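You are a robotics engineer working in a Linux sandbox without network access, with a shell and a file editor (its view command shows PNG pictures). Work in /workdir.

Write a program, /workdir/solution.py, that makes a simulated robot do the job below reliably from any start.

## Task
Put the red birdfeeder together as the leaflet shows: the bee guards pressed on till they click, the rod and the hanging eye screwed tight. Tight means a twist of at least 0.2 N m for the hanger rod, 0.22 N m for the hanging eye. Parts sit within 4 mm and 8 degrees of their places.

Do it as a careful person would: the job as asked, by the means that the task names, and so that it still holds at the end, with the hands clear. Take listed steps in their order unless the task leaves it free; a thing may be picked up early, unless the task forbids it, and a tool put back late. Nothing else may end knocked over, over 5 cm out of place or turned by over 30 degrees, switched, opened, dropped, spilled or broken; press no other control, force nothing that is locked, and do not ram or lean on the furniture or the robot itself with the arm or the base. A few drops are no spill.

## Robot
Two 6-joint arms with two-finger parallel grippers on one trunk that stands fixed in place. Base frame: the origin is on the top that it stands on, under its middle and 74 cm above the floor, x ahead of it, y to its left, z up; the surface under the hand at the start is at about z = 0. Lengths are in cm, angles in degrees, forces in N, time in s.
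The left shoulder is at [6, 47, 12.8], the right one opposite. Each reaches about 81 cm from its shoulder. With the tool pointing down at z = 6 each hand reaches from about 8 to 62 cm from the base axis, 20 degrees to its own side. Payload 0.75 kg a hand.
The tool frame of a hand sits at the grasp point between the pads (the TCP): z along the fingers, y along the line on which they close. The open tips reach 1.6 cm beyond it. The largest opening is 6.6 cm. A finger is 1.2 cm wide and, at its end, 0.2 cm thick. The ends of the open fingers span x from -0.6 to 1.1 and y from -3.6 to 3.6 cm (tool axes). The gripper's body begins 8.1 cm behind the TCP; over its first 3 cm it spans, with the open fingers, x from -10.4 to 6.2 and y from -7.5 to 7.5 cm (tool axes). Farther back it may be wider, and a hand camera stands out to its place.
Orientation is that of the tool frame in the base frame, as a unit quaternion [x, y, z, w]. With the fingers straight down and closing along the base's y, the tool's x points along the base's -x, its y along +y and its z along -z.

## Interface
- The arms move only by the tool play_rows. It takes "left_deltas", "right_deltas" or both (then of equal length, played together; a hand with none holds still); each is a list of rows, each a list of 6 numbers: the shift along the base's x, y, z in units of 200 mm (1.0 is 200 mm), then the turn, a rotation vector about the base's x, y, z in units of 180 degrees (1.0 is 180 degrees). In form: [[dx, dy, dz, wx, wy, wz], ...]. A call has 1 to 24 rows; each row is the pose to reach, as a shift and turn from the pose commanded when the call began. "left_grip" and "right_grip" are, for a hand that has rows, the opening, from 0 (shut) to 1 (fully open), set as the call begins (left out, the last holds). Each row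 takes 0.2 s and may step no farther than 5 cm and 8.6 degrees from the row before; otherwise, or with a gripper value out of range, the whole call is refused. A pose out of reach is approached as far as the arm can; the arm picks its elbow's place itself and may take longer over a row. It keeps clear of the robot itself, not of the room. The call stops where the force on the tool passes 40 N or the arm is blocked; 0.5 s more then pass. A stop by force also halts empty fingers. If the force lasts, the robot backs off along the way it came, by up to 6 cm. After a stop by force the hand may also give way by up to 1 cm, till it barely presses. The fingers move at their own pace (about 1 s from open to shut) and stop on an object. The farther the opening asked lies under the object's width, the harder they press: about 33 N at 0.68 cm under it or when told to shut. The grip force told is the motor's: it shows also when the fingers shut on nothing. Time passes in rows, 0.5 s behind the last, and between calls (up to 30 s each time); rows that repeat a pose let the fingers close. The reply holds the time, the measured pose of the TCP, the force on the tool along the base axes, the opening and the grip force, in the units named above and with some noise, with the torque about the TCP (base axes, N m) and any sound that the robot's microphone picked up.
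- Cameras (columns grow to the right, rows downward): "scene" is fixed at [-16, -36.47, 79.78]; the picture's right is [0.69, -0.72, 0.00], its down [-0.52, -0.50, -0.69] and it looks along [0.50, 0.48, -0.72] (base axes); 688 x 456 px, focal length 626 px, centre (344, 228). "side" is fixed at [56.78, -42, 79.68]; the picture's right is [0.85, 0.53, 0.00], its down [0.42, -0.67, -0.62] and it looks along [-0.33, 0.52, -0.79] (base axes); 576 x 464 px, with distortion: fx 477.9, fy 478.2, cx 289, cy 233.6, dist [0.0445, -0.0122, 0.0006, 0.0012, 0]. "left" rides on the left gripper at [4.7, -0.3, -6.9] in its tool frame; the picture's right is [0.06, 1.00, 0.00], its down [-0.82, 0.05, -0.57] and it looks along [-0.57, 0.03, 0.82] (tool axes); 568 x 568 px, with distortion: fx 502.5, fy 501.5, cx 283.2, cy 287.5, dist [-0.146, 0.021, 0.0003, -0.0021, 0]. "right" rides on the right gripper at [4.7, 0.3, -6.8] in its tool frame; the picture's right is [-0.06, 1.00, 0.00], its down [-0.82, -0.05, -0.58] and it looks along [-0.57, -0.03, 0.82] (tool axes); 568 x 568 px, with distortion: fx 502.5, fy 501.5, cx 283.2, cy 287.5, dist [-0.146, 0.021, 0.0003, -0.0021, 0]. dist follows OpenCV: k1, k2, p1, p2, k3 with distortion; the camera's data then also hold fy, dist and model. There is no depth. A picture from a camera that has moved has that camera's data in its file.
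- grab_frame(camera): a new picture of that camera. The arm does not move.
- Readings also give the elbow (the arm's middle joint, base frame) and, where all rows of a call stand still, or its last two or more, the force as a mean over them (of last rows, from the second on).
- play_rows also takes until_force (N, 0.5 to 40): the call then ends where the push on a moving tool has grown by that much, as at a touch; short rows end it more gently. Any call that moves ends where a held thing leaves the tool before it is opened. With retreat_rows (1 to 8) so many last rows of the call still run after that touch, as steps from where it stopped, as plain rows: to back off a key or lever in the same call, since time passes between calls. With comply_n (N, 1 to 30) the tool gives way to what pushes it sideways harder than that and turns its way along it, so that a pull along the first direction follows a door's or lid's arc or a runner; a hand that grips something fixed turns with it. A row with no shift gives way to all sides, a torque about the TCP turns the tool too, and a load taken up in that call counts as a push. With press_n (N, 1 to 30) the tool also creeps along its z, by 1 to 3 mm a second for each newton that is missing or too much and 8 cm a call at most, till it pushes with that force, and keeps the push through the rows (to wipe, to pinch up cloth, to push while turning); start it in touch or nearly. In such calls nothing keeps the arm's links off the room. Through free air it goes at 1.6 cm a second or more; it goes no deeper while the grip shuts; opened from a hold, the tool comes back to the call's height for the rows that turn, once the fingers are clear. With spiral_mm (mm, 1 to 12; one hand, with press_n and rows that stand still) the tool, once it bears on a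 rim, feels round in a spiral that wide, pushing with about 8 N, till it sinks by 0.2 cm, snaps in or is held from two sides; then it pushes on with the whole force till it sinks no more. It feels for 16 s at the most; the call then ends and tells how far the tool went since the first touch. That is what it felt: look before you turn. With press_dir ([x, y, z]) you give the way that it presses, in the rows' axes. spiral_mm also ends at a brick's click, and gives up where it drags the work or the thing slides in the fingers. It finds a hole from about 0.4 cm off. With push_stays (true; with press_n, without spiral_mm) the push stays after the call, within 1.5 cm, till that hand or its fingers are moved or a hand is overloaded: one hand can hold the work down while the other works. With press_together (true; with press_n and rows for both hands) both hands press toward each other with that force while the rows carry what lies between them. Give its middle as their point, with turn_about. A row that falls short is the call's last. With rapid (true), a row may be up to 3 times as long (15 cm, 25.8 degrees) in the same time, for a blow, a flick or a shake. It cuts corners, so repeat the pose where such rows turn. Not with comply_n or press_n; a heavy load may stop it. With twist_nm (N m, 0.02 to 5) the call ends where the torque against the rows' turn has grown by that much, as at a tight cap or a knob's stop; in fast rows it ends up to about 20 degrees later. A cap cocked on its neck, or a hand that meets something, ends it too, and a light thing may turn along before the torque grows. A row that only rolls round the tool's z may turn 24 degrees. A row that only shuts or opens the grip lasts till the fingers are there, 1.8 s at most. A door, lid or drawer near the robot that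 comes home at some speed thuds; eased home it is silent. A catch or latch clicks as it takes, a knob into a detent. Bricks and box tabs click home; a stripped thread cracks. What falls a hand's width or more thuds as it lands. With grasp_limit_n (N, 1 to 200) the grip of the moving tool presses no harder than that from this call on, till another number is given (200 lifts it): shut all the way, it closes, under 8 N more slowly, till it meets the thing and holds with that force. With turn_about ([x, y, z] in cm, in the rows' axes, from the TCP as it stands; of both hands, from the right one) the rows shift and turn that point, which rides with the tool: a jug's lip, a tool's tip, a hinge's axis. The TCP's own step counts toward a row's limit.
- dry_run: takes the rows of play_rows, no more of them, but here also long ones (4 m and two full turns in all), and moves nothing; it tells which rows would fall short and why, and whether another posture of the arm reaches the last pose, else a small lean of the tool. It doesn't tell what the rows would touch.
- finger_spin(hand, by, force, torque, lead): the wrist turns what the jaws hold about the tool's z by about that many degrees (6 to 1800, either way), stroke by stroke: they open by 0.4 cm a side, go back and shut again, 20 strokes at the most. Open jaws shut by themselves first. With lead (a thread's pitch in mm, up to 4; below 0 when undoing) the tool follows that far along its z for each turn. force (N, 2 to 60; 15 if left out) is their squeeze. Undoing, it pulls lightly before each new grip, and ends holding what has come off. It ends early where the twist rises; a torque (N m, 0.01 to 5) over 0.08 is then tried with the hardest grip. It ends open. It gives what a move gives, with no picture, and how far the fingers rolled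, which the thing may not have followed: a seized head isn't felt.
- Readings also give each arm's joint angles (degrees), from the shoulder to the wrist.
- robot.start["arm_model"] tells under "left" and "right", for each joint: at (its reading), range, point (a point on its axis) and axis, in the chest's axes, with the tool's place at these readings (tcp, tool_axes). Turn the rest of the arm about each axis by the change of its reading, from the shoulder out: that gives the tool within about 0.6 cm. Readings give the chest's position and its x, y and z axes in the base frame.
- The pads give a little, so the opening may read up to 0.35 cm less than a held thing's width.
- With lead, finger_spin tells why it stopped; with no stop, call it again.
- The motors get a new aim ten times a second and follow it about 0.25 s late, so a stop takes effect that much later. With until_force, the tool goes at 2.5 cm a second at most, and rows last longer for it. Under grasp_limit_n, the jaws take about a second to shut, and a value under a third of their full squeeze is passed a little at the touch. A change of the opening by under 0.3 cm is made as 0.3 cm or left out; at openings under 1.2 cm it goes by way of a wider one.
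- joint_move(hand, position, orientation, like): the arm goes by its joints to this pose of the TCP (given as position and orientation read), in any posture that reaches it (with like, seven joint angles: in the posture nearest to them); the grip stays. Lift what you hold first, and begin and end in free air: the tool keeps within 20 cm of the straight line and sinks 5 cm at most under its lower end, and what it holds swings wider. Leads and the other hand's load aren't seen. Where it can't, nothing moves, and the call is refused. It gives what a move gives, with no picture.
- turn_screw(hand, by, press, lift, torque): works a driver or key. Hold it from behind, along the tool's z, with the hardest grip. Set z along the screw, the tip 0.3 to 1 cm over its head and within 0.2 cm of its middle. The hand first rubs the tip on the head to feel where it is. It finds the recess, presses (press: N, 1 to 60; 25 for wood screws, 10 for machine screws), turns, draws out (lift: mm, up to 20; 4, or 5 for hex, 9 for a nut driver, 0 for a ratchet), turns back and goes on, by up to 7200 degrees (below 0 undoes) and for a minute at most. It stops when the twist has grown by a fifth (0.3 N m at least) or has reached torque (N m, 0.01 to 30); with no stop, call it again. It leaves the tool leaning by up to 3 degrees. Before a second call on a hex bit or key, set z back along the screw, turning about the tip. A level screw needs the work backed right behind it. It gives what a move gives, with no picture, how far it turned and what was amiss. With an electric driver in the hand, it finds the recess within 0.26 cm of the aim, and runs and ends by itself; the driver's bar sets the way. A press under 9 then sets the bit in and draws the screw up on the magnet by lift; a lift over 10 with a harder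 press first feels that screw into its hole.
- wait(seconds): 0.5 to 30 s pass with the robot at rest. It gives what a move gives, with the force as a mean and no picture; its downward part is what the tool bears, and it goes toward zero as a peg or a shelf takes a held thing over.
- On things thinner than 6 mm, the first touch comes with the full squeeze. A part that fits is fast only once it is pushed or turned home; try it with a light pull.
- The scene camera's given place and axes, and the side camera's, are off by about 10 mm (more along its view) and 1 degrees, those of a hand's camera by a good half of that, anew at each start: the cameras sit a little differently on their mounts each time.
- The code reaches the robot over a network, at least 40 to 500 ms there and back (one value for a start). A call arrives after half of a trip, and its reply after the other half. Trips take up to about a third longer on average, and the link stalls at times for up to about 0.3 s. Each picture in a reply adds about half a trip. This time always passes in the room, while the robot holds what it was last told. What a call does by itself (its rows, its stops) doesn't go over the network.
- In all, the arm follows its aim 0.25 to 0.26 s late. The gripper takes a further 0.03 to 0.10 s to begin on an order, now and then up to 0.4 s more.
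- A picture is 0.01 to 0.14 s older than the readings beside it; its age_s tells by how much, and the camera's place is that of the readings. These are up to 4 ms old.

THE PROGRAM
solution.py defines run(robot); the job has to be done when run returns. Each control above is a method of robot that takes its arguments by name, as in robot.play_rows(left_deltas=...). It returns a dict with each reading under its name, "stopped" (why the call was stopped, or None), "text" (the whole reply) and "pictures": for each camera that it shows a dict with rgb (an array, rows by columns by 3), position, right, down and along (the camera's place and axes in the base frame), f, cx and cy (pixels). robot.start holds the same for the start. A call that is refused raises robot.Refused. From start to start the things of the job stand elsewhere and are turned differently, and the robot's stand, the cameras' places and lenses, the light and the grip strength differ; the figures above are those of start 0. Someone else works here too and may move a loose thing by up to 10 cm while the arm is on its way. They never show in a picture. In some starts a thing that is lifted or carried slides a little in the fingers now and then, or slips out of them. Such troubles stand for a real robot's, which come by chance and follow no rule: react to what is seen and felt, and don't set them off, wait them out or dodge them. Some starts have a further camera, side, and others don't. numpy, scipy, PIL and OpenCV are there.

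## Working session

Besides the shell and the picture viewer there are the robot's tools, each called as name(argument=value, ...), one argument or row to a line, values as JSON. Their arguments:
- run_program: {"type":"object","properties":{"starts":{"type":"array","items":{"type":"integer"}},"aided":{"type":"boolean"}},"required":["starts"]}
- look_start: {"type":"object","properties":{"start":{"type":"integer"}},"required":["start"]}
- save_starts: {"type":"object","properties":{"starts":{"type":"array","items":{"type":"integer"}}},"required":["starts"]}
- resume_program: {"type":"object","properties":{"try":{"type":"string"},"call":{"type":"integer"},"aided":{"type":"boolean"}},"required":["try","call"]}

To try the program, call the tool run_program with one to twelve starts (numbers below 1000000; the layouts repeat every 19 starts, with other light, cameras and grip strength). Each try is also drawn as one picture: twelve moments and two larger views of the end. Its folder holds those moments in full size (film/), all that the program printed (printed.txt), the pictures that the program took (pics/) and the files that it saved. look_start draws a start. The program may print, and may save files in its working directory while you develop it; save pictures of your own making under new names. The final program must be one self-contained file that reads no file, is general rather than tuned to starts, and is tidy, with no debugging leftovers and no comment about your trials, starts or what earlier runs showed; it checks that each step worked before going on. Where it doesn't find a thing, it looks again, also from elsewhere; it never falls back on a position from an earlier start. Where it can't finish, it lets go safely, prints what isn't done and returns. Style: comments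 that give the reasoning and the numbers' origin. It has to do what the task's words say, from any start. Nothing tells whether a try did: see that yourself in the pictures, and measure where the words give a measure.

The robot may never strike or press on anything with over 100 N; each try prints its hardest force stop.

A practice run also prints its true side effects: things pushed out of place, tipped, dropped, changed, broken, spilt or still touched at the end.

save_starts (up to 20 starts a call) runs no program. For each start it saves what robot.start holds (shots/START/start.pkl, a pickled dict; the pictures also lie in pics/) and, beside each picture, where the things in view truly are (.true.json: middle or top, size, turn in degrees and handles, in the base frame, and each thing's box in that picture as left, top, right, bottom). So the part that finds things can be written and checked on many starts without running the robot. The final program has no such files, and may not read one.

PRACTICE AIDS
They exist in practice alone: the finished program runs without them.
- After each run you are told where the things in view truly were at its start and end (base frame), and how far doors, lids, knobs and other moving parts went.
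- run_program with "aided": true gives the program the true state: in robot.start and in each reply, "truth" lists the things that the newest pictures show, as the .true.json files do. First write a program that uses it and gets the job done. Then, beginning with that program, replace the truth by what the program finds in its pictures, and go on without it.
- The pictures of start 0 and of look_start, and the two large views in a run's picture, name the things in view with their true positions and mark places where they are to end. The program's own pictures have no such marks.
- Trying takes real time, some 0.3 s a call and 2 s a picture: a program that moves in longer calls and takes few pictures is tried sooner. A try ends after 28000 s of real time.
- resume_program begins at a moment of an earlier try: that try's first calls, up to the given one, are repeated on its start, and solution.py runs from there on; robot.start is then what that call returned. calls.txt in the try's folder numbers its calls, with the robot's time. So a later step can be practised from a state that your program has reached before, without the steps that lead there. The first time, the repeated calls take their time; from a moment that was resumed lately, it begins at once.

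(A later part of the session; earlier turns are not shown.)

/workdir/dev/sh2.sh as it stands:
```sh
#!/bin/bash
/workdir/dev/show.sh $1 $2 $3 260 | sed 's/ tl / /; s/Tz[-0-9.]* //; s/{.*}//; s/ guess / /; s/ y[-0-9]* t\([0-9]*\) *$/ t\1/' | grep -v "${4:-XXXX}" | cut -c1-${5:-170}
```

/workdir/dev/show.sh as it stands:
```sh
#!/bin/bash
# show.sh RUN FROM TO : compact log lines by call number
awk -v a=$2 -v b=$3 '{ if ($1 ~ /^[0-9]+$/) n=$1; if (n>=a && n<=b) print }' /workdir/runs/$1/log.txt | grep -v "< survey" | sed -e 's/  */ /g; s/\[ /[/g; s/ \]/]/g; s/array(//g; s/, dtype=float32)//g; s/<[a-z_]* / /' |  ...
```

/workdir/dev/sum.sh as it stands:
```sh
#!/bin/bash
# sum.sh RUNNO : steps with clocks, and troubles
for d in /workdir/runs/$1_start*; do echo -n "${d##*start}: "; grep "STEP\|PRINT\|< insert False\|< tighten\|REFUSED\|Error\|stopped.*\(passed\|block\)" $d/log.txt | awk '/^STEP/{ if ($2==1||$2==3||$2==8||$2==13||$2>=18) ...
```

run_program(
  starts=[89,90,91,92,93,95,96,97,98,99,100,101],
  aided=true,
)

```text
start 89: the program ran to its end; ended at 903 s after 649 calls; force stops 2, the hardest at 44 N; side effects: none; picture: runs/031_start89/film.png
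truly, at the start (base frame, cm): nectar dish middle [28.7, -1.3, 3.4], turned -5.0 degrees; feeder cover middle [30.4, 22.8, 1.5], turned 103.0 degrees; feeder flower middle [10.2, -26.8, 0.7], turned 92.0 degrees; feeder flower middle [33.3, -18.2, 0.7], turned 66.0 degrees; feeder flower middle [49.2, -23.8, 0.7], turned -89.0 degrees; feeder flower middle [36.2, -28.2, 0.7], turned -30.0 degrees; feeder flower middle [13.0, -19.9, 0.7], turned -147.0 degrees; ant moat middle [45.0, 1.2, 1.3], turned -68.0 degrees; bee guard middle [30.3, -36.8, 0.9], turned 19.0 degrees; bee guard middle [25.7, -17.7, 0.9], turned 49.0 degrees; bee guard middle [42.1, -16.3, 0.9], turned -77.0 degrees; bee guard middle [50.4, -5.7, 0.9], turned -113.0 degrees; bee guard middle [27.3, -29.3, 0.9], turned 75.0 degrees; hanger rod middle [44.7, 14.8, 5.5], turned 104.0 degrees; hanging eye middle [7.0, -9.5, 1.2], turned 38.0 degrees; blue square cover middle [42.5, 46.5, 1.9], turned -65.0 degrees
truly, at the end (base frame, cm): nectar dish middle [26.3, 2.2, 3.4], turned -31.0 degrees; feeder cover middle [26.4, 2.3, 4.1], turned 47.0 degrees; feeder flower middle [25.5, 7.1, 4.5], turned 38.0 degrees; feeder flower middle [30.0, -1.2, 4.5], turned 24.0 degrees; feeder flower middle [21.4, 2.9, 4.5], turned -85.0 degrees; feeder flower middle [24.3, -2.2, 4.5], turned -40.0 degrees; feeder flower middle [30.7, 4.6, 4.5], turned 155.0 degrees; ant moat middle [26.3, 2.2, 14.0], turned -121.0 degrees; bee guard middle [21.4, 2.9, 5.5], turned 24.0 degrees; bee guard middle [30.7, 4.7, 5.5], turned 4.0 degrees; bee guard middle [25.4, 7.2, 5.5], turned -106.0 degrees; bee guard middle [30.0, -1.2, 5.5], turned -137.0 degrees; bee guard middle [24.3, -2.3, 5.5], turned 49.0 degrees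; hanger rod middle [26.3, 2.2, 11.0], turned 35.0 degrees; hanging eye middle [26.3, 2.2, 17.9], turned -77.0 degrees; purple arched cover middle [34.1, 46.4, 1.9], turned -140.0 degrees

start 90: the program ran to its end; ended at 816 s after 657 calls; force stops 0; side effects: none; picture: runs/031_start90/film.png
truly, at the start (base frame, cm): nectar dish middle [35.5, 16.4, 3.4], turned -89.0 degrees; feeder cover middle [26.9, 40.7, 1.5], turned 35.0 degrees; feeder flower middle [12.0, -14.2, 0.7], turned -130.0 degrees; feeder flower middle [27.8, -6.4, 0.7], turned -84.0 degrees; feeder flower middle [16.9, 6.1, 0.7], turned 86.0 degrees; feeder flower middle [17.3, 23.0, 0.7], turned 4.0 degrees; feeder flower middle [20.1, -7.8, 0.7], turned -113.0 degrees; ant moat middle [49.7, 52.0, 1.3], turned -100.0 degrees; bee guard middle [35.3, -2.8, 0.9], turned 5.0 degrees; bee guard middle [27.6, -19.7, 0.9], turned -57.0 degrees; bee guard middle [31.9, -15.5, 0.9], turned 54.0 degrees; bee guard middle [33.3, 3.0, 0.9], turned 56.0 degrees; bee guard middle [50.4, 24.7, 0.9], turned -125.0 degrees; hanger rod middle [46.9, 35.0, 5.5], turned 122.0 degrees; hanging eye middle [44.3, -4.5, 1.2], turned -34.0 degrees; foam sieve middle [24.0, -28.0, 1.4], turned -90.0 degrees
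truly, at the end (base frame, cm): nectar dish middle [34.5, 17.3, 3.4], turned -126.0 degrees; feeder cover middle [34.5, 17.4, 4.1], turned -33.0 degrees; feeder flower middle [34.1, 22.3, 4.4], turned -122.0 degrees; feeder flower middle [37.6, 13.5, 4.5], turned -93.0 degrees; feeder flower middle [31.8, 13.2, 4.5], turned 76.0 degrees; feeder flower middle [29.6, 18.6, 4.4], turned -24.0 degrees; feeder flower middle [39.1, 19.1, 4.5], turned -124.0 degrees; ant moat middle [34.4, 17.4, 14.0], turned -159.0 degrees; bee guard middle [34.2, 22.4, 5.5], turned -17.0 degrees; bee guard middle [31.8, 13.2, 5.5], turned -38.0 degrees; bee guard middle [29.6, 18.6, 5.5], turned 33.0 degrees; bee guard middle [37.6, 13.5, 5.5], turned 32.0 degrees; bee guard middle [39.1, 19.2, 5.5], turned -118.0 degrees; hanger rod middle [34.5, 17.3, 11.0], turned 11.0 degrees; hanging eye middle [34.5, 17.3, 17.9], turned 111.0 degrees; juicer base middle [34.0, -58.0, 7.6], turned -90.0 degrees

start 91: the program ran to its end; ended at 1027 s after 665 calls; force stops 0; side effects: none; picture: runs/031_start91/film.png
truly, at the start (base frame, cm): nectar dish middle [25.9, 9.6, 3.4], turned -106.0 degrees; feeder cover middle [23.5, 33.0, 1.5], turned 10.0 degrees; feeder flower middle [13.8, -7.4, 0.7], turned -90.0 degrees; feeder flower middle [20.0, -17.1, 0.7], turned 130.0 degrees; feeder flower middle [52.3, -19.1, 0.7], turned 88.0 degrees; feeder flower middle [47.5, -2.7, 0.7], turned -28.0 degrees; feeder flower middle [45.5, 9.2, 0.7], turned 63.0 degrees; ant moat middle [37.8, 32.9, 1.3], turned 94.0 degrees; bee guard middle [36.4, -5.6, 0.9], turned -27.0 degrees; bee guard middle [42.3, 25.8, 0.9], turned -142.0 degrees; bee guard middle [27.7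, -27.0, 0.9], turned 88.0 degrees; bee guard middle [14.3, -27.0, 0.9], turned 129.0 degrees; bee guard middle [43.5, -22.7, 0.9], turned 40.0 degrees; hanger rod middle [48.1, 23.9, 5.5], turned 78.0 degrees; hanging eye middle [32.2, -15.9, 1.2], turned -123.0 degrees; red round cover middle [34.0, 47.5, 1.9], turned -90.0 degrees
truly, at the end (base frame, cm): nectar dish middle [25.9, 10.1, 3.4], turned -142.0 degrees; feeder cover middle [26.0, 10.2, 4.1], turned -42.0 degrees; feeder flower middle [30.9, 11.2, 4.5], turned -115.0 degrees; feeder flower middle [21.4, 12.2, 4.4], turned 32.0 degrees; feeder flower middle [22.7, 6.5, 4.5], turned 95.0 degrees; feeder flower middle [28.4, 5.8, 4.5], turned -49.0 degrees; feeder flower middle [26.5, 15.1, 4.4], turned 12.0 degrees; ant moat middle [26.0, 10.1, 14.0], turned 54.0 degrees; bee guard middle [28.4, 5.8, 5.5], turned -66.0 degrees; bee guard middle [26.5, 15.1, 5.5], turned 157.0 degrees; bee guard middle [22.6, 6.5, 5.5], turned 52.0 degrees; bee guard middle [21.4, 12.2, 5.5], turned 92.0 degrees; bee guard middle [30.9, 11.2, 5.5], turned 95.0 degrees; hanger rod middle [25.9, 10.1, 11.0], turned -3.0 degrees; hanging eye middle [25.9, 10.1, 17.9], turned 94.0 degrees; juicing bowl middle [39.5, -41.4, 3.1], turned -90.0 degrees

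start 92: the program ran to its end; ended at 826 s after 656 calls; force stops 0; side effects: none; picture: runs/031_start92/film.png
truly, at the start (base frame, cm): nectar dish middle [36.4, 1.0, 3.4], turned -75.0 degrees; feeder cover middle [16.4, 30.8, 1.5], turned 18.0 degrees; feeder flower middle [17.9, -2.4, 0.7], turned 42.0 degrees; feeder flower middle [12.2, -10.6, 0.7], turned -39.0 degrees; feeder flower middle [37.6, -18.4, 0.7], turned 178.0 degrees; feeder flower middle [18.2, -18.6, 0.7], turned -9.0 degrees; feeder flower middle [15.7, -32.2, 0.7], turned -75.0 degrees; ant moat middle [31.9, 27.8, 1.3], turned -172.0 degrees; bee guard middle [21.3, -24.9, 0.9], turned -172.0 degrees; bee guard middle [9.1, -20.6, 0.9], turned 124.0 degrees; bee guard middle [47.4, -24.3, 0.9], turned -123.0 degrees; bee guard middle [44.8, -17.6, 0.9], turned 12.0 degrees; bee guard middle [33.9, -30.3, 0.9], turned 7.0 degrees; hanger rod middle [47.0, 17.1, 5.5], turned 51.0 degrees; hanging eye middle [31.9, -17.0, 1.2], turned -167.0 degrees; red round cover middle [34.0, 47.5, 1.9], turned -90.0 degrees
truly, at the end (base frame, cm): nectar dish middle [31.7, 5.9, 3.4], turned -165.0 degrees; feeder cover middle [31.7, 5.8, 4.1], turned -50.0 degrees; feeder flower middle [33.5, 1.3, 4.5], turned -2.0 degrees; feeder flower middle [36.7, 6.2, 4.5], turned -96.0 degrees; feeder flower middle [27.8, 2.7, 4.5], turned 95.0 degrees; feeder flower middle [33.0, 10.7, 4.4], turned -108.0 degrees; feeder flower middle [27.6, 8.6, 4.4], turned 111.0 degrees; ant moat middle [31.6, 5.8, 14.0], turned 120.0 degrees; bee guard middle [33.6, 1.2, 5.5], turned -113.0 degrees; bee guard middle [36.7, 6.1, 5.5], turned -148.0 degrees; bee guard middle [27.5,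 8.5, 5.5], turned 162.0 degrees; bee guard middle [33.0, 10.7, 5.5], turned -65.0 degrees; bee guard middle [27.9, 2.7, 5.5], turned -52.0 degrees; hanger rod middle [31.7, 5.9, 11.0], turned -64.0 degrees; hanging eye middle [31.7, 5.8, 17.9], turned 100.0 degrees; juicing bowl middle [39.5, -41.4, 3.1], turned -90.0 degrees

start 93: the program ran to its end; ended at 869 s after 627 calls; force stops 0; side effects: none; picture: runs/031_start93/film.png
truly, at the start (base frame, cm): nectar dish middle [28.8, 17.2, 3.4], turned -88.0 degrees; feeder cover middle [30.7, 43.5, 1.5], turned 13.0 degrees; feeder flower middle [18.7, -4.8, 0.7], turned -30.0 degrees; feeder flower middle [29.8, -20.2, 0.7], turned 110.0 degrees; feeder flower middle [32.4, -3.7, 0.7], turned -28.0 degrees; feeder flower middle [22.8, -11.9, 0.7], turned 117.0 degrees; feeder flower middle [41.9, -17.5, 0.7], turned 7.0 degrees; ant moat middle [45.2, 46.7, 1.3], turned -103.0 degrees; bee guard middle [12.4, -14.6, 0.9], turned -41.0 degrees; bee guard middle [34.3, 2.0, 0.9], turned 88.0 degrees; bee guard middle [50.0, 20.6, 0.9], turned 106.0 degrees; bee guard middle [48.4, -5.9, 0.9], turned -16.0 degrees; bee guard middle [40.3, -9.6, 0.9], turned -149.0 degrees; hanger rod middle [44.3, 38.2, 5.5], turned 122.0 degrees; hanging eye middle [44.8, 0.5, 1.2], turned 150.0 degrees; juicing bowl middle [39.5, -31.4, 3.1], turned -90.0 degrees
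truly, at the end (base frame, cm): nectar dish middle [27.6, 18.4, 3.4], turned -140.0 degrees; feeder cover middle [27.6, 18.5, 4.1], turned -70.0 degrees; feeder flower middle [30.4, 22.6, 4.5], turned -54.0 degrees; feeder flower middle [27.8, 13.5, 4.5], turned 118.0 degrees; feeder flower middle [24.6, 22.4, 4.5], turned -78.0 degrees; feeder flower middle [32.4, 17.1, 4.5], turned 95.0 degrees; feeder flower middle [23.0, 16.8, 4.5], turned 179.0 degrees; ant moat middle [27.7, 18.5, 14.0], turned -173.0 degrees; bee guard middle [32.4, 17.1, 5.5], turned -51.0 degrees; bee guard middle [24.5, 22.4, 5.5], turned 33.0 degrees; bee guard middle [22.9, 16.8, 5.5], turned 70.0 degrees; bee guard middle [27.8, 13.5, 5.5], turned -39.0 degrees; bee guard middle [30.4, 22.6, 5.5], turned -173.0 degrees; hanger rod middle [27.6, 18.4, 11.0], turned 40.0 degrees; hanging eye middle [27.6, 18.5, 17.9], turned -70.0 degrees; juicer base middle [34.0, -58.0, 7.6], turned -90.0 degrees

start 95: the program ran to its end; ended at 1130 s after 667 calls; force stops 0; side effects: none; picture: runs/031_start95/film.png
truly, at the start (base frame, cm): nectar dish middle [28.1, 19.8, 3.4], turned -5.0 degrees; feeder cover middle [35.0, 43.7, 1.5], turned 90.0 degrees; feeder flower middle [19.9, 4.1, 0.7], turned -106.0 degrees; feeder flower middle [53.5, -11.8, 0.7], turned -121.0 degrees; feeder flower middle [40.1, -12.5, 0.7], turned -47.0 degrees; feeder flower middle [46.6, -3.1, 0.7], turned -19.0 degrees; feeder flower middle [38.8, -5.3, 0.7], turned -101.0 degrees; ant moat middle [51.4, 45.4, 1.3], turned 118.0 degrees; bee guard middle [31.4, 5.7, 0.9], turned -106.0 degrees; bee guard middle [18.1, -3.0, 0.9], turned -1.0 degrees; bee guard middle [26.8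, -13.6, 0.9], turned -170.0 degrees; bee guard middle [42.7, -19.5, 0.9], turned 169.0 degrees; bee guard middle [32.5, -10.8, 0.9], turned -152.0 degrees; hanger rod middle [46.8, 28.6, 5.5], turned 54.0 degrees; hanging eye middle [39.7, 3.8, 1.2], turned 116.0 degrees; foam sieve middle [24.0, -28.0, 1.4], turned -90.0 degrees
truly, at the end (base frame, cm): nectar dish middle [26.6, 21.2, 3.4], turned -2.0 degrees; feeder cover middle [26.6, 21.2, 4.1], turned 64.0 degrees; feeder flower middle [30.1, 24.8, 4.5], turned -78.0 degrees; feeder flower middle [31.0, 19.0, 4.5], turned -76.0 degrees; feeder flower middle [25.8, 16.3, 4.5], turned -29.0 degrees; feeder flower middle [24.3, 25.6, 4.5], turned 21.0 degrees; feeder flower middle [21.7, 20.3, 4.5], turned -93.0 degrees; ant moat middle [26.7, 21.2, 14.0], turned 68.0 degrees; bee guard middle [31.1, 19.0, 5.5], turned -90.0 degrees; bee guard middle [25.9, 16.3, 5.5], turned 14.0 degrees; bee guard middle [21.7, 20.3, 5.5], turned -155.0 degrees; bee guard middle [24.2, 25.6, 5.5], turned -115.0 degrees; bee guard middle [30.1, 24.8, 5.5], turned -138.0 degrees; hanger rod middle [26.6, 21.2, 11.0], turned 26.0 degrees; hanging eye middle [26.7, 21.2, 17.9], turned 129.0 degrees; juicer base middle [34.0, -58.0, 7.6], turned -90.0 degrees

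start 96: the program ran to its end; ended at 791 s after 645 calls; force stops 0; side effects: none; picture: runs/031_start96/film.png
truly, at the start (base frame, cm): nectar dish middle [41.0, -7.7, 3.4], turned -95.0 degrees; feeder cover middle [22.7, 21.8, 1.5], turned 22.0 degrees; feeder flower middle [30.1, -27.3, 0.7], turned 89.0 degrees; feeder flower middle [42.0, -37.3, 0.7], turned -94.0 degrees; feeder flower middle [29.1, -35.6, 0.7], turned 16.0 degrees; feeder flower middle [26.4, -4.3, 0.7], turned -27.0 degrees; feeder flower middle [20.6, 0.4, 0.7], turned 0.0 degrees; ant moat middle [46.6, 21.0, 1.3], turned -180.0 degrees; bee guard middle [21.7, -35.8, 0.9], turned -17.0 degrees; bee guard middle [5.8, -8.5, 0.9], turned -159.0 degrees; bee guard middle [21.7, -28.2, 0.9], turned -124.0 degrees; bee guard middle [46.0, -31.8, 0.9], turned -87.0 degrees; bee guard middle [39.5, -29.4, 0.9], turned 79.0 degrees; hanger rod middle [34.4, 7.5, 5.5], turned 72.0 degrees; hanging eye middle [51.2, -27.9, 1.2], turned -84.0 degrees; foam sieve middle [24.0, -48.0, 1.4], turned -90.0 degrees
truly, at the end (base frame, cm): nectar dish middle [36.5, -10.4, 3.4], turned -128.0 degrees; feeder cover middle [36.5, -10.4, 4.1], turned -57.0 degrees; feeder flower middle [38.3, -5.7, 4.5], turned 41.0 degrees; feeder flower middle [32.6, -7.3, 4.5], turned -81.0 degrees; feeder flower middle [41.5, -10.7, 4.5], turned -18.0 degrees; feeder flower middle [32.3, -13.2, 4.5], turned 5.0 degrees; feeder flower middle [37.8, -15.3, 4.5], turned -58.0 degrees; ant moat middle [36.5, -10.5, 14.0], turned 85.0 degrees; bee guard middle [41.5, -10.7, 5.5], turned -47.0 degrees; bee guard middle [32.3, -13.2, 5.5], turned -130.0 degrees; bee guard middle [38.2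, -5.8, 5.5], turned -156.0 degrees; bee guard middle [37.8, -15.3, 5.5], turned -90.0 degrees; bee guard middle [32.6, -7.3, 5.5], turned 76.0 degrees; hanger rod middle [36.5, -10.4, 11.0], turned -11.0 degrees; hanging eye middle [36.5, -10.4, 17.9], turned -154.0 degrees; purple arched cover middle [34.1, 46.4, 1.9], turned -140.0 degrees

start 97: the program ran to its end; ended at 1057 s after 650 calls; force stops 0; side effects: none; picture: runs/031_start97/film.png
truly, at the start (base frame, cm): nectar dish middle [33.9, 16.2, 3.4], turned -91.0 degrees; feeder cover middle [26.8, 39.5, 1.5], turned 95.0 degrees; feeder flower middle [12.1, 11.0, 0.7], turned -159.0 degrees; feeder flower middle [25.2, -10.2, 0.7], turned -69.0 degrees; feeder flower middle [21.0, 1.3, 0.7], turned -84.0 degrees; feeder flower middle [16.6, -10.1, 0.7], turned 29.0 degrees; feeder flower middle [52.3, -2.3, 0.7], turned -8.0 degrees; ant moat middle [39.5, 50.4, 1.3], turned 84.0 degrees; bee guard middle [29.2, -22.4, 0.9], turned -17.0 degrees; bee guard middle [15.7, 5.5, 0.9], turned 27.0 degrees; bee guard middle [20.2, 14.9, 0.9], turned -82.0 degrees; bee guard middle [31.9, -4.8, 0.9], turned 33.0 degrees; bee guard middle [50.9, 4.2, 0.9], turned -161.0 degrees; hanger rod middle [50.5, 30.4, 5.5], turned 114.0 degrees; hanging eye middle [49.3, 21.4, 1.2], turned -89.0 degrees; birdfeeder leaflet middle [64.7, 24.5, 13.3], turned -89.0 degrees
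truly, at the end (base frame, cm): nectar dish middle [33.0, 17.2, 3.4], turned -139.0 degrees; feeder cover middle [33.0, 17.1, 4.1], turned 18.0 degrees; feeder flower middle [29.0, 20.0, 4.5], turned 169.0 degrees; feeder flower middle [34.6, 12.4, 4.5], turned -92.0 degrees; feeder flower middle [38.0, 17.2, 4.5], turned -103.0 degrees; feeder flower middle [34.5, 21.8, 4.5], turned 12.0 degrees; feeder flower middle [29.0, 14.2, 4.5], turned -41.0 degrees; ant moat middle [33.1, 17.2, 14.0], turned 17.0 degrees; bee guard middle [29.0, 14.2, 5.5], turned -20.0 degrees; bee guard middle [38.0, 17.1, 5.5], turned 9.0 degrees; bee guard middle [29.0, 20.1, 5.5], turned -159.0 degrees; bee guard middle [34.5, 21.9, 5.5], turned -2.0 degrees; bee guard middle [34.6, 12.4, 5.5], turned 150.0 degrees; hanger rod middle [33.0, 17.2, 11.0], turned 89.0 degrees; hanging eye middle [33.0, 17.1, 17.9], turned 102.0 degrees; juicer base middle [34.0, -58.0, 7.6], turned -90.0 degrees

start 98: the program ran to its end; ended at 851 s after 641 calls; force stops 0; side effects: none; picture: runs/031_start98/film.png
truly, at the start (base frame, cm): nectar dish middle [34.0, -3.0, 3.4], turned -90.0 degrees; feeder cover middle [35.4, 23.6, 1.5], turned 17.0 degrees; feeder flower middle [21.4, -32.7, 0.7], turned -59.0 degrees; feeder flower middle [50.9, -36.1, 0.7], turned -110.0 degrees; feeder flower middle [39.9, -29.9, 0.7], turned -28.0 degrees; feeder flower middle [49.8, 4.4, 0.7], turned -94.0 degrees; feeder flower middle [9.3, -11.2, 0.7], turned 71.0 degrees; ant moat middle [58.4, 25.6, 1.3], turned 166.0 degrees; bee guard middle [26.8, -41.4, 0.9], turned -83.0 degrees; bee guard middle [46.0, -30.0, 0.9], turned 94.0 degrees; bee guard middle [17.1,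 -18.4, 0.9], turned 111.0 degrees; bee guard middle [7.3, -31.3, 0.9], turned 144.0 degrees; bee guard middle [40.2, -21.2, 0.9], turned -54.0 degrees; hanger rod middle [48.6, 15.0, 5.5], turned 119.0 degrees; hanging eye middle [19.1, -7.8, 1.2], turned -59.0 degrees; blue square cover middle [42.5, 46.5, 1.9], turned -65.0 degrees
truly, at the end (base frame, cm): nectar dish middle [28.6, 4.5, 3.4], turned -153.0 degrees; feeder cover middle [28.6, 4.6, 4.1], turned -53.0 degrees; feeder flower middle [24.5, 7.4, 4.4], turned -102.0 degrees; feeder flower middle [33.6, 4.7, 4.5], turned -123.0 degrees; feeder flower middle [24.7, 1.6, 4.5], turned -66.0 degrees; feeder flower middle [30.2, -0.1, 4.5], turned 163.0 degrees; feeder flower middle [30.0, 9.3, 4.4], turned 43.0 degrees; ant moat middle [28.7, 4.5, 14.0], turned 112.0 degrees; bee guard middle [30.1, 9.3, 5.5], turned -11.0 degrees; bee guard middle [33.6, 4.6, 5.5], turned 59.0 degrees; bee guard middle [30.2, -0.2, 5.5], turned 15.0 degrees; bee guard middle [24.6, 1.6, 5.5], turned 117.0 degrees; bee guard middle [24.5, 7.5, 5.5], turned -104.0 degrees; hanger rod middle [28.6, 4.5, 11.0], turned -5.0 degrees; hanging eye middle [28.6, 4.5, 17.9], turned 95.0 degrees; purple arched cover middle [34.1, 46.4, 1.9], turned -140.0 degrees

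start 99: the program ran to its end; ended at 901 s after 625 calls; force stops 0; side effects: none; picture: runs/031_start99/film.png
truly, at the start (base frame, cm): nectar dish middle [31.3, 5.5, 3.4], turned -94.0 degrees; feeder cover middle [25.7, 30.7, 1.5], turned 74.0 degrees; feeder flower middle [25.5, -27.9, 0.7], turned -174.0 degrees; feeder flower middle [14.5, -17.7, 0.7], turned 34.0 degrees; feeder flower middle [13.6, -1.8, 0.7], turned 125.0 degrees; feeder flower middle [57.6, -23.4, 0.7], turned -17.0 degrees; feeder flower middle [48.7, -8.6, 0.7], turned -140.0 degrees; ant moat middle [48.3, 35.4, 1.3], turned 144.0 degrees; bee guard middle [33.7, -10.9, 0.9], turned -16.0 degrees; bee guard middle [16.3, -31.8, 0.9], turned 63.0 degrees; bee guard middle [30.7, -16.6, 0.9], turned -124.0 degrees; bee guard middle [33.6, -26.6, 0.9], turned 66.0 degrees; bee guard middle [46.4, -3.4, 0.9], turned -6.0 degrees; hanger rod middle [47.1, 20.8, 5.5], turned 106.0 degrees; hanging eye middle [47.1, 4.2, 1.2], turned -100.0 degrees; birdfeeder leaflet middle [64.2, 10.6, 13.3], turned -88.0 degrees
truly, at the end (base frame, cm): nectar dish middle [30.4, 6.3, 3.4], turned -133.0 degrees; feeder cover middle [30.4, 6.4, 4.1], turned 21.0 degrees; feeder flower middle [26.6, 3.2, 4.5], turned 152.0 degrees; feeder flower middle [32.2, 1.8, 4.5], turned -16.0 degrees; feeder flower middle [31.7, 11.2, 4.5], turned 100.0 degrees; feeder flower middle [35.4, 6.7, 4.5], turned 64.0 degrees; feeder flower middle [26.3, 9.1, 4.5], turned -147.0 degrees; ant moat middle [30.4, 6.4, 14.0], turned 59.0 degrees; bee guard middle [35.4, 6.7, 5.5], turned -58.0 degrees; bee guard middle [26.5, 3.2, 5.5], turned 126.0 degrees; bee guard middle [32.2,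 1.7, 5.5], turned -149.0 degrees; bee guard middle [26.2, 9.1, 5.5], turned 8.0 degrees; bee guard middle [31.7, 11.2, 5.5], turned -66.0 degrees; hanger rod middle [30.4, 6.3, 11.0], turned 22.0 degrees; hanging eye middle [30.4, 6.4, 17.9], turned -83.0 degrees; red round cover middle [34.0, 47.5, 1.9], turned -90.0 degrees

start 100: the program ran to its end; ended at 865 s after 643 calls; force stops 0; side effects: none; picture: runs/031_start100/film.png
truly, at the start (base frame, cm): nectar dish middle [33.2, 13.1, 3.4], turned -90.0 degrees; feeder cover middle [11.1, 26.6, 1.5], turned -36.0 degrees; feeder flower middle [31.7, -5.8, 0.7], turned 170.0 degrees; feeder flower middle [14.5, -6.9, 0.7], turned -154.0 degrees; feeder flower middle [46.8, -2.2, 0.7], turned 36.0 degrees; feeder flower middle [17.5, 4.4, 0.7], turned -70.0 degrees; feeder flower middle [23.6, -19.1, 0.7], turned 94.0 degrees; ant moat middle [43.0, 52.0, 1.3], turned 32.0 degrees; bee guard middle [21.3, -7.1, 0.9], turned 169.0 degrees; bee guard middle [35.3, -17.1, 0.9], turned -92.0 degrees; bee guard middle [11.5, 12.3, 0.9], turned -89.0 degrees; bee guard middle [39.3, -3.4, 0.9], turned -175.0 degrees; bee guard middle [40.9, -7.0, 0.9], turned -58.0 degrees; hanger rod middle [46.8, 34.8, 5.5], turned 84.0 degrees; hanging eye middle [42.1, -16.9, 1.2], turned 50.0 degrees; foam sieve middle [24.0, -28.0, 1.4], turned -90.0 degrees
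truly, at the end (base frame, cm): nectar dish middle [31.5, 14.1, 3.4], turned -124.0 degrees; feeder cover middle [31.4, 14.1, 4.1], turned -37.0 degrees; feeder flower middle [26.7, 15.7, 4.4], turned 134.0 degrees; feeder flower middle [34.3, 10.0, 4.5], turned -158.0 degrees; feeder flower middle [36.2, 15.5, 4.5], turned 1.0 degrees; feeder flower middle [31.5, 19.0, 4.4], turned -78.0 degrees; feeder flower middle [28.4, 10.1, 4.4], turned 60.0 degrees; ant moat middle [31.5, 14.0, 14.0], turned -80.0 degrees; bee guard middle [34.3, 10.0, 5.5], turned 164.0 degrees; bee guard middle [28.4, 10.1, 5.5], turned -108.0 degrees; bee guard middle [31.5, 19.1, 5.5], turned -96.0 degrees; bee guard middle [26.7, 15.8, 5.5], turned 149.0 degrees; bee guard middle [36.2, 15.5, 5.5], turned -78.0 degrees; hanger rod middle [31.5, 14.1, 11.0], turned 9.0 degrees; hanging eye middle [31.5, 14.1, 17.9], turned 89.0 degrees; juicer base middle [34.0, -58.0, 7.6], turned -90.0 degrees

start 101: the program ran to its end; ended at 964 s after 681 calls; force stops 0; side effects: none; picture: runs/031_start101/film.png
truly, at the start (base frame, cm): nectar dish middle [38.1, -0.2, 3.4], turned 177.0 degrees; feeder cover middle [16.9, 23.0, 1.5], turned -18.0 degrees; feeder flower middle [48.3, -25.3, 0.7], turned 59.0 degrees; feeder flower middle [23.1, -14.6, 0.7], turned -19.0 degrees; feeder flower middle [36.1, -14.9, 0.7], turned 97.0 degrees; feeder flower middle [22.9, -35.4, 0.7], turned 111.0 degrees; feeder flower middle [30.8, -20.8, 0.7], turned -147.0 degrees; ant moat middle [40.2, 22.3, 1.3], turned 128.0 degrees; bee guard middle [22.1, 4.8, 0.9], turned 58.0 degrees; bee guard middle [47.8, -14.6, 0.9], turned 46.0 degrees; bee guard middle [40.8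, -28.9, 0.9], turned 60.0 degrees; bee guard middle [6.2, -11.5, 0.9], turned -98.0 degrees; bee guard middle [37.7, -22.4, 0.9], turned -100.0 degrees; hanger rod middle [47.7, 13.7, 5.5], turned 119.0 degrees; hanging eye middle [56.8, -21.8, 1.2], turned 110.0 degrees; birdfeeder leaflet middle [64.8, 4.5, 13.3], turned -86.0 degrees
truly, at the end (base frame, cm): nectar dish middle [34.6, 6.5, 3.4], turned 62.0 degrees; feeder cover middle [34.7, 6.4, 4.1], turned -69.0 degrees; feeder flower middle [29.9, 4.7, 4.5], turned 37.0 degrees; feeder flower middle [39.4, 5.1, 4.4], turned -42.0 degrees; feeder flower middle [34.8, 1.5, 4.4], turned 60.0 degrees; feeder flower middle [37.5, 10.6, 4.4], turned 129.0 degrees; feeder flower middle [31.6, 10.3, 4.5], turned 176.0 degrees; ant moat middle [34.7, 6.5, 14.0], turned 51.0 degrees; bee guard middle [37.4, 10.6, 5.5], turned -56.0 degrees; bee guard middle [34.9, 1.5, 5.5], turned 6.0 degrees; bee guard middle [30.0, 4.7, 5.5], turned 33.0 degrees; bee guard middle [39.5, 5.1, 5.5], turned -63.0 degrees; bee guard middle [31.5, 10.4, 5.5], turned -142.0 degrees; hanger rod middle [34.6, 6.5, 11.0], turned 35.0 degrees; hanging eye middle [34.6, 6.4, 17.9], turned 103.0 degrees; juicing bowl middle [39.5, -46.4, 3.1], turned -90.0 degrees
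```

```bash
cd /workdir; dev/sum.sh 031 900; for d in runs/031_start*; do echo -n "${d##*start}: snaps $(grep -c 'heard.*snap' $d/log.txt) "; grep -B1 "< tighten True" $d/log.txt | grep -o "Tz[-0-9.]*" | tr '\n' ' '; grep -o "heard: [a-z, ]*" $d/log.txt | sort | uniq -c | tr '\n' ' '; echo; done
```

```text
100: [1@50][3@74][8@195][13@311][18@367] tT[19@456] {466 the left arm was stopped on its way.}[20@496] tT {642 The feeder is put together.}[21@642]

101: [1@37][3@80][8@221][13@343][18@413] tF tF tT[19@537][20@560] tF tT {680 The feeder is put together.}[21@680]

89: [1@37][3@78][8@203][13@313] {  329 446 r push<press_guard [30.02  2.18  7.88] tl [ 0.3 -0.1] y61 F [-0.5 -1.8  1.2] Tz-0.01 w0.00   stops so far: 1, the hardest at 44 N stopped in row 3 (right hand): the force on the tool passed its limit at 44 N (the readings are from after the stop); the commanded pose is now the measured one} {331 the bee guard didn't click.} {  403 536 l push<press_guard [30.05  1.08  7.89] tl [0.9 0.5] y-61 F [-0.3 -0.4  0.5] Tz0.05 w0.00   heard: snap stops so far: 2, the hardest at 44 N stopped in row 3 (left hand): the force on the tool passed its limit at 41 N (the readings are from after the stop); the commanded pose is now the measured one}[18@405] tT[19@498][20@527] tT {648 The feeder is put together.}[21@648]

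90: [1@37][3@62] {166 the left arm was stopped on its way.}[8@199][13@355][18@413] {426 the rod has moved in the fingers.} tT[19@530][20@551] tT {656 The feeder is put together.}[21@656]

91: [1@37][3@64] {96 the flower isn't where it was.}[8@214][13@355][18@415] tT[19@521][20@546] tT {664 The feeder is put together.}[21@664]

92: [1@50] {73 the cover isn't where it was.}[3@102][8@222][13@345][18@399] tF tT[19@502][20@524] tT {655 The feeder is put together.}[21@655]

93: [1@37][3@64][8@201][13@350][18@398] {409 the rod has moved in the fingers.} tT[19@506][20@530] tT {626 The feeder is put together.}[21@626]

95: [1@37][3@67][8@249][13@383][18@444] tT[19@522][20@546] tF tT {666 The feeder is put together.}[21@666]

96: [1@37][3@99][8@218][13@326][18@389] tT[19@502][20@547] tT {644 The feeder is put together.}[21@644]

97: [1@37][3@65] {68 the flower isn't where it was.}[8@225][13@355][18@412] miss tT[19@508][20@530] tT {649 The feeder is put together.}[21@649]

98: [1@47][3@91][8@217][13@336][18@412] miss tT[19@510][20@534] tT {640 The feeder is put together.}[21@640]

99: [1@47][3@74][8@201][13@326][18@375] tT[19@468] {472 the moat isn't where it was.}[20@501] tT {624 The feeder is put together.}[21@624]

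100: snaps 5 Tz0.40 Tz0.41       5 heard: snap 
101: snaps 5 Tz0.39 Tz0.42       5 heard: snap 
89: snaps 5 Tz0.53 Tz0.37       5 heard: snap stops so far 
90: snaps 5 Tz0.40 Tz0.41       5 heard: snap 
91: snaps 5 Tz0.53 Tz0.40       5 heard: snap 
92: snaps 5 Tz0.40 Tz0.34       5 heard: snap 
93: snaps 5 Tz0.40 Tz0.38       5 heard: snap 
95: snaps 5 Tz0.37 Tz0.37       5 heard: snap 
96: snaps 5 Tz0.43 Tz0.40       5 heard: snap 
97: snaps 5 Tz0.39 Tz0.38       5 heard: snap 
98: snaps 5 Tz0.41 Tz0.39       5 heard: snap 
99: snaps 5 Tz0.41 Tz0.39       5 heard: snap 
```

```bash
cd /workdir; grep -B4 -A3 "^PRINT 466" runs/031_start100/log.txt | cut -c1-420; echo; grep -B4 -A3 "^PRINT 166" runs/031_start90/log.txt | cut -c1-420; grep -h -B1 "stopped on its way" runs/02[3589]_start*/log.txt | grep travel | cut -c1-400
```

```text
  MEAS 464 pick<fetch moat held guess [42.42 52.    0.  ] -> [ 0.01 -0.04]  held:0.94 T[42.9 51.9  0. ] y32 t0
  465 624 l lift<pick [42.82 51.99  5.03] tl [ 0.2 -0.1] y14 F [ 1.2 -0.3 -1.8] Tz0.01 w4.73 foot [42.6  51.91  2.14] T[43.1 51.9  2.1] y32 t0 
> sight 465 left [31.61 13.81  0.  ] lean0
  466 627 l travel<sight [34.14 25.6  15.41] tl [0.2 0.3] y-33 F [-2.2  2.2 -1. ] Tz0.05 w0.00 foot [33.94 25.74 12.52] T[37.8 33.2  0. ] y-21 t0  stopped in row 13 (left hand): the held thing left the tool; the commanded pose is now the measured one
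PRINT 466 Trouble: the left arm was stopped on its way.
> recover 466
  467 628 l ease<recover [34.24 25.54 15.55] tl [0.5 0.2] y-33 F [-0.1 -0.7 -0.8] Tz-0.01 w0.00 foot [34.06 25.67 12.66] T[37.8 33.2  0. ] y-21 t0 
  468 629 l grip<recover [34.25 25.53 15.57] tl [0.6 0.2] y-33 F [ 0.6 -1.1 -1.7] Tz-0.02 w0.00 foot [34.07 25.66 12.68] T[37.8 33.2  0. ] y-21 t0 

  MEAS 164 pick<fetch flower held guess [17.27 22.71  0.  ] -> [-0.02 -0.01]  held:0.79 T[17.2 23.   0. ] y4 t0
  165 211 l lift<pick [17.46 22.2   4.15] tl [ 0.5 -0.5] y-60 F [ 1.4  0.3 -2.4] Tz-0.02 w3.31 foot [17.35 22.47  2.14] T[17.3 22.7  2.1] y4 t0 
> sight 165 left [30.36 14.28 -0.  ] lean0
  166 213 l travel<sight [25.54 16.89  9.6 ] tl [ 0.2 -0.5] y-60 F [0.9 0.2 0.4] Tz0.02 w0.00 foot [25.42 17.16  7.59] T[31.6 20.5  3.8] y-83 t0  stopped in row 6 (left hand): the held thing left the tool; the commanded pose is now the measured one
PRINT 166 Trouble: the left arm was stopped on its way.
> recover 166
  167 214 l ease<recover [25.54 16.83  9.69] tl [ 0.2 -0.5] y-60 F [-1.  0. -1.] Tz0.03 w0.00 foot [25.42 17.09  7.68] T[31.6 20.5  3.8] y-83 t0 
  168 215 l grip<recover [25.55 16.81  9.71] tl [ 0.2 -0.5] y-60 F [ 0.4  0.  -2. ] Tz0.05 w0.00 foot [25.43 17.08  7.7 ] T[31.6 20.5  3.8] y-83 t0 
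  516 875 r travel<put [43.08 -6.26  4.04] tl [16.8 26.4] y-128 F [ 0.4 -0.5 -1.6] Tz0.01 w0.00 foot [45.33 -3.21  3.27] T[43.8 -5.4  0. ] y-27 t90  stopped in row 1 (right hand): the held thing left the tool; the commanded pose is now the measured one
  48 98 l travel<put [32.18  4.54  6.43] tl [ 1.2 -2. ] y-60 F [-0.6 -0.3  0.7] Tz-0.01 w0.00 foot [32.18  4.58  1.73] T[33.4  3.   0. ] y-90 t0  stopped in row 4 (left hand): the held thing left the tool; the commanded pose is now the measured one
  508 653 r travel<put [ 34.67 -15.12   4.04] tl [1.1 2. ] y67 F [ 0.3  1.  -0.3] Tz-0.03 w0.00 foot [ 34.2  -16.25   1.93] T[ 35.8 -14.7  -0.8] y173 t90  stopped in row 9 (right hand): the held thing left the tool; the commanded pose is now the measured one
```

```bash
cd /workdir; grep -A60 "^> tighten" runs/031_start92/log.txt | grep "spin<tighten\|< tighten\|bear<tight\|push<bear" | awk '/tighten (True|False)/{print; next} {for(i=1;i<=NF;i++) if($i~/^Tz/) printf "%s:%s ", substr($4,1,4), $i}' | cut -c1-900; for s in 101 95; do grep "spin<tighten\|< tighten\|spin<screw" runs/031_start$s/log.txt | awk '/tighten (True|False)/{print; next} {for(i=1;i<=NF;i++) if($i~/^Tz/) printf "%s:%s ", substr($4,6,1), substr($i,3)}' | cut -c1-600; done
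```

```text
push:Tz-0.01 < tighten False
push:Tz0.01 push:Tz-0.08 push:Tz-0.04 spin:Tz0.37 spin:Tz0.40 < tighten True
push:Tz0.02 spin:Tz0.32 spin:Tz0.37 spin:Tz0.34 < tighten True
s:-0.07 s:0.04 s:-0.03 s:0.05 s:-0.05 s:0.08 s:-0.04 s:0.08 s:-0.08 s:0.06 s:-0.04 s:0.09 s:-0.06 s:-0.16 t:0.24 t:0.22 t:0.12 t:0.15 t:0.32 < tighten False
s:-0.08 s:0.24 < tighten False
s:-0.03 s:-0.20 t:0.39 < tighten True
s:-0.03 s:0.02 s:-0.05 s:0.06 s:0.00 s:0.10 s:-0.03 s:0.08 s:-0.03 s:0.05 s:-0.06 s:0.18 < tighten False
s:-0.03 s:-0.09 t:0.27 t:0.29 t:0.33 t:0.35 t:0.42 < tighten True
s:-0.02 s:0.06 s:-0.04 s:0.10 s:-0.06 s:0.05 s:-0.06 s:0.07 s:-0.01 s:0.05 s:-0.03 s:0.04 s:-0.07 s:-0.02 t:0.21 t:0.08 t:0.10 t:0.31 t:0.25 t:0.36 t:0.37 < tighten True
s:-0.03 s:0.06 s:-0.05 s:0.06 s:-0.03 s:0.10 s:-0.07 s:0.07 s:-0.05 s:0.10 s:-0.04 s:0.23 < tighten False
s:-0.04 s:-0.07 t:0.32 t:0.34 t:0.37 < tighten True
```

```bash
cd /workdir; dev/sh2.sh 031_start90 166 199 " aim \| nod " 170 | head -34; dev/sh2.sh 031_start100 466 480 " aim \| nod " 170 | head -16
```

```text
 166 213 l travel [25.54 16.89 9.6] [0.2 -0.5] y-60 F [0.9 0.2 0.4] w0.00 foot [25.42 17.16 7.59] T[31.6 20.5 3.8] y-83 t0 stopped in row 6 (left hand): the held thing le
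PRINT 166 Trouble: the left arm was stopped on its way.
> recover 166
 167 214 l ease [25.54 16.83 9.69] [0.2 -0.5] y-60 F [-1. 0. -1.] w0.00 foot [25.42 17.09 7.68] T[31.6 20.5 3.8] t0
 168 215 l grip [25.55 16.81 9.71] [0.2 -0.5] y-60 F [0.4 0. -2.] w0.00 foot [25.43 17.08 7.7] T[31.6 20.5 3.8] t0
 169 216 l grip [25.57 16.8 9.74] [0.3 -0.6] y-60 F [-0.1 0.6 -1.4] w2.20 
 170 217 l recover [25.72 16.65 11.51] [0.8 -1.2] y-60 F [0.1 0.1 -1.7] w2.20 
> search 171 flower [25.43 17.08 0.]
 172 220 l travel [26.16 16.47 19.67] [-11.8 20.4] y-60 F [-1.3 2.9 -1.5] w6.57 
 174 222 l travel [20.6 18.34 7.93] [-11.5 20.5] y-60 F [1.1 -0.7 1.4] w6.57 
> inspect 175 left
 176 225 l travel [34.58 17.3 18.72] [-11.6 11.5] y-45 F [-3.6 3.2 -1.] w6.57 
 MEAS 177 inspect stud [34.88 16.23 0.] -> [0. -0.07] body:0.57 probe:3.33 T[35. 16.8 0.] t0
 inspect ([1, 1, 1, 0, 1]), [('pegs', [0.66, 0.71, 0.68, 0.02, 0.64], [0., 0., 0., 0., 0.], [0.12, 0.1 , 0.12, 0.25, 0.21])])
> pick 177 left flower[19.81 19.2 -0.] lean0
 178 227 l travel [19.99 18.77 6.99] [0.1 0.1] y-60 F [2. -2.8 -0.5] w6.57 
 MEAS 180 pick flower [19.81 19.2 -0.] -> [-0.01 0.04] hole:0.72,0.92 probe:1.11 T[19.8 19.6 0.] t0
 181 229 l approach [20.16 18.8 3.08] [1. -1.8] y-60 F [-0.1 0. 1.7] w5.47 
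 185 232 l grip [19.98 19.09 1.99] [-0.1 -0.4] y-60 F [0.7 0.7 2.1] w3.19 
 MEAS 186 pick flower held [19.8 19.23 -0.] -> [0.04 0.04] held:0.82 T[19.9 19.6 0.] t0
 187 234 l lift [19.96 18.98 4.13] [-0.2 -0.8] y-60 F [-0.2 -0.5 -0.3] w3.19 foot [19.88 19.2 2.11] T[19.9 19.5 2.1] t0
> sight 187 left [30.28 14.21 0.] lean0
 188 236 l travel [31.23 13.21 9.93] [0. 0.7] y-60 F [-1.8 1.2 0.3] w3.19 foot [31.16 13.48 7.92] T[31.2 13.8 7.9] t1
 MEAS 189 sight flower held [31.11 13.43 7.93] -> [-0.01 -0.01] held:0.89 T[31.2 13.8 7.9] t1
 MEAS 189 sight peg [30.28 14.21 0.] -> [0.08 0.09] body:0.71 probe:3.33 T[35. 16.8 0.] t0
> insert 189 left [30.36 14.3 5.55] lean0
 190 237 l approach [30.81 13.62 8.96] [1.3 -1.5] y-60 F [2.2 -3.2 -0.2] w3.19 foot [30.78 13.81 6.93] T[30.8 14.2 6.8] t2
 insert True
 195 242 l ease [30.46 14.27 5.87] [-1.6 2.5] y-60 F [0.9 -0.6 1.] w3.19 foot [30.33 14.6 3.87] T[30.3 15. 3.8] t3
 197 244 l release [30.55 14.06 10.68] [-1.7 2.8] y-60 F [0.2 0. -1.7] w5.40 
> inspect 197 left
 198 246 l travel [34.53 17.21 18.74] [-7.9 13.6] y-60 F [-2.6 2.5 -2.2] w6.57 
 MEAS 199 inspect stud [34.89 16.16 0.] -> [-0. 0.14] body:0.73 probe:3.33 T[35. 16.8 0.] t0
 inspect ([1, 1, 1, 1, 1]), [('pegs', [0.71, 0.73, 0.69, 0.58, 0.72], [0., 0., 0., 0., 0.], [0.39, 0.3 , 0.28, 0.35, 0.36])])
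 466 627 l travel [34.14 25.6 15.41] [0.2 0.3] y-33 F [-2.2 2.2 -1.] w0.00 foot [33.94 25.74 12.52] T[37.8 33.2 0.] y-21 t0 stopped in row 13 (left hand): the held thing 
PRINT 466 Trouble: the left arm was stopped on its way.
> recover 466
 467 628 l ease [34.24 25.54 15.55] [0.5 0.2] y-33 F [-0.1 -0.7 -0.8] w0.00 foot [34.06 25.67 12.66] T[37.8 33.2 0.] t0
 468 629 l grip [34.25 25.53 15.57] [0.6 0.2] y-33 F [0.6 -1.1 -1.7] w0.00 foot [34.07 25.66 12.68] T[37.8 33.2 0.] t0
 469 631 l grip [34.21 25.5 15.6] [0.5 0.] y-33 F [1.6 0.1 -1.9] w2.21 
 470 632 l recover [34.32 25.43 17.51] [1.1 -0.3] y-33 F [0.1 -0.6 -0.6] w2.21 
> search 471 moat [34.07 25.66 0.]
 472 635 l travel [35.07 25.53 19.7] [-20.2 11.6] y-30 F [-3.2 2.5 -1.5] w6.60 
 474 638 l travel [38.5 33.3 9.14] [-22.8 5.8] y-15 F [-0.1 -0.6 0.5] w6.60 
> pick 475 left moat[37.3 33.14 -0.] lean0
 476 640 l travel [37.57 32.99 7.93] [-0.1 -0.2] y-30 F [3. -1.8 -0.9] w6.60 
 MEAS 478 pick moat [37.3 33.14 -0.] -> [0.05 -0.01] body:0.95 hole:0.56,0.98 probe:1.66 T[37.8 33.2 0.] t0
 479 643 l approach [37.9 32.89 4.23] [1.7 -0.5] y-31 F [0.6 0.1 1.3] w6.60 
```

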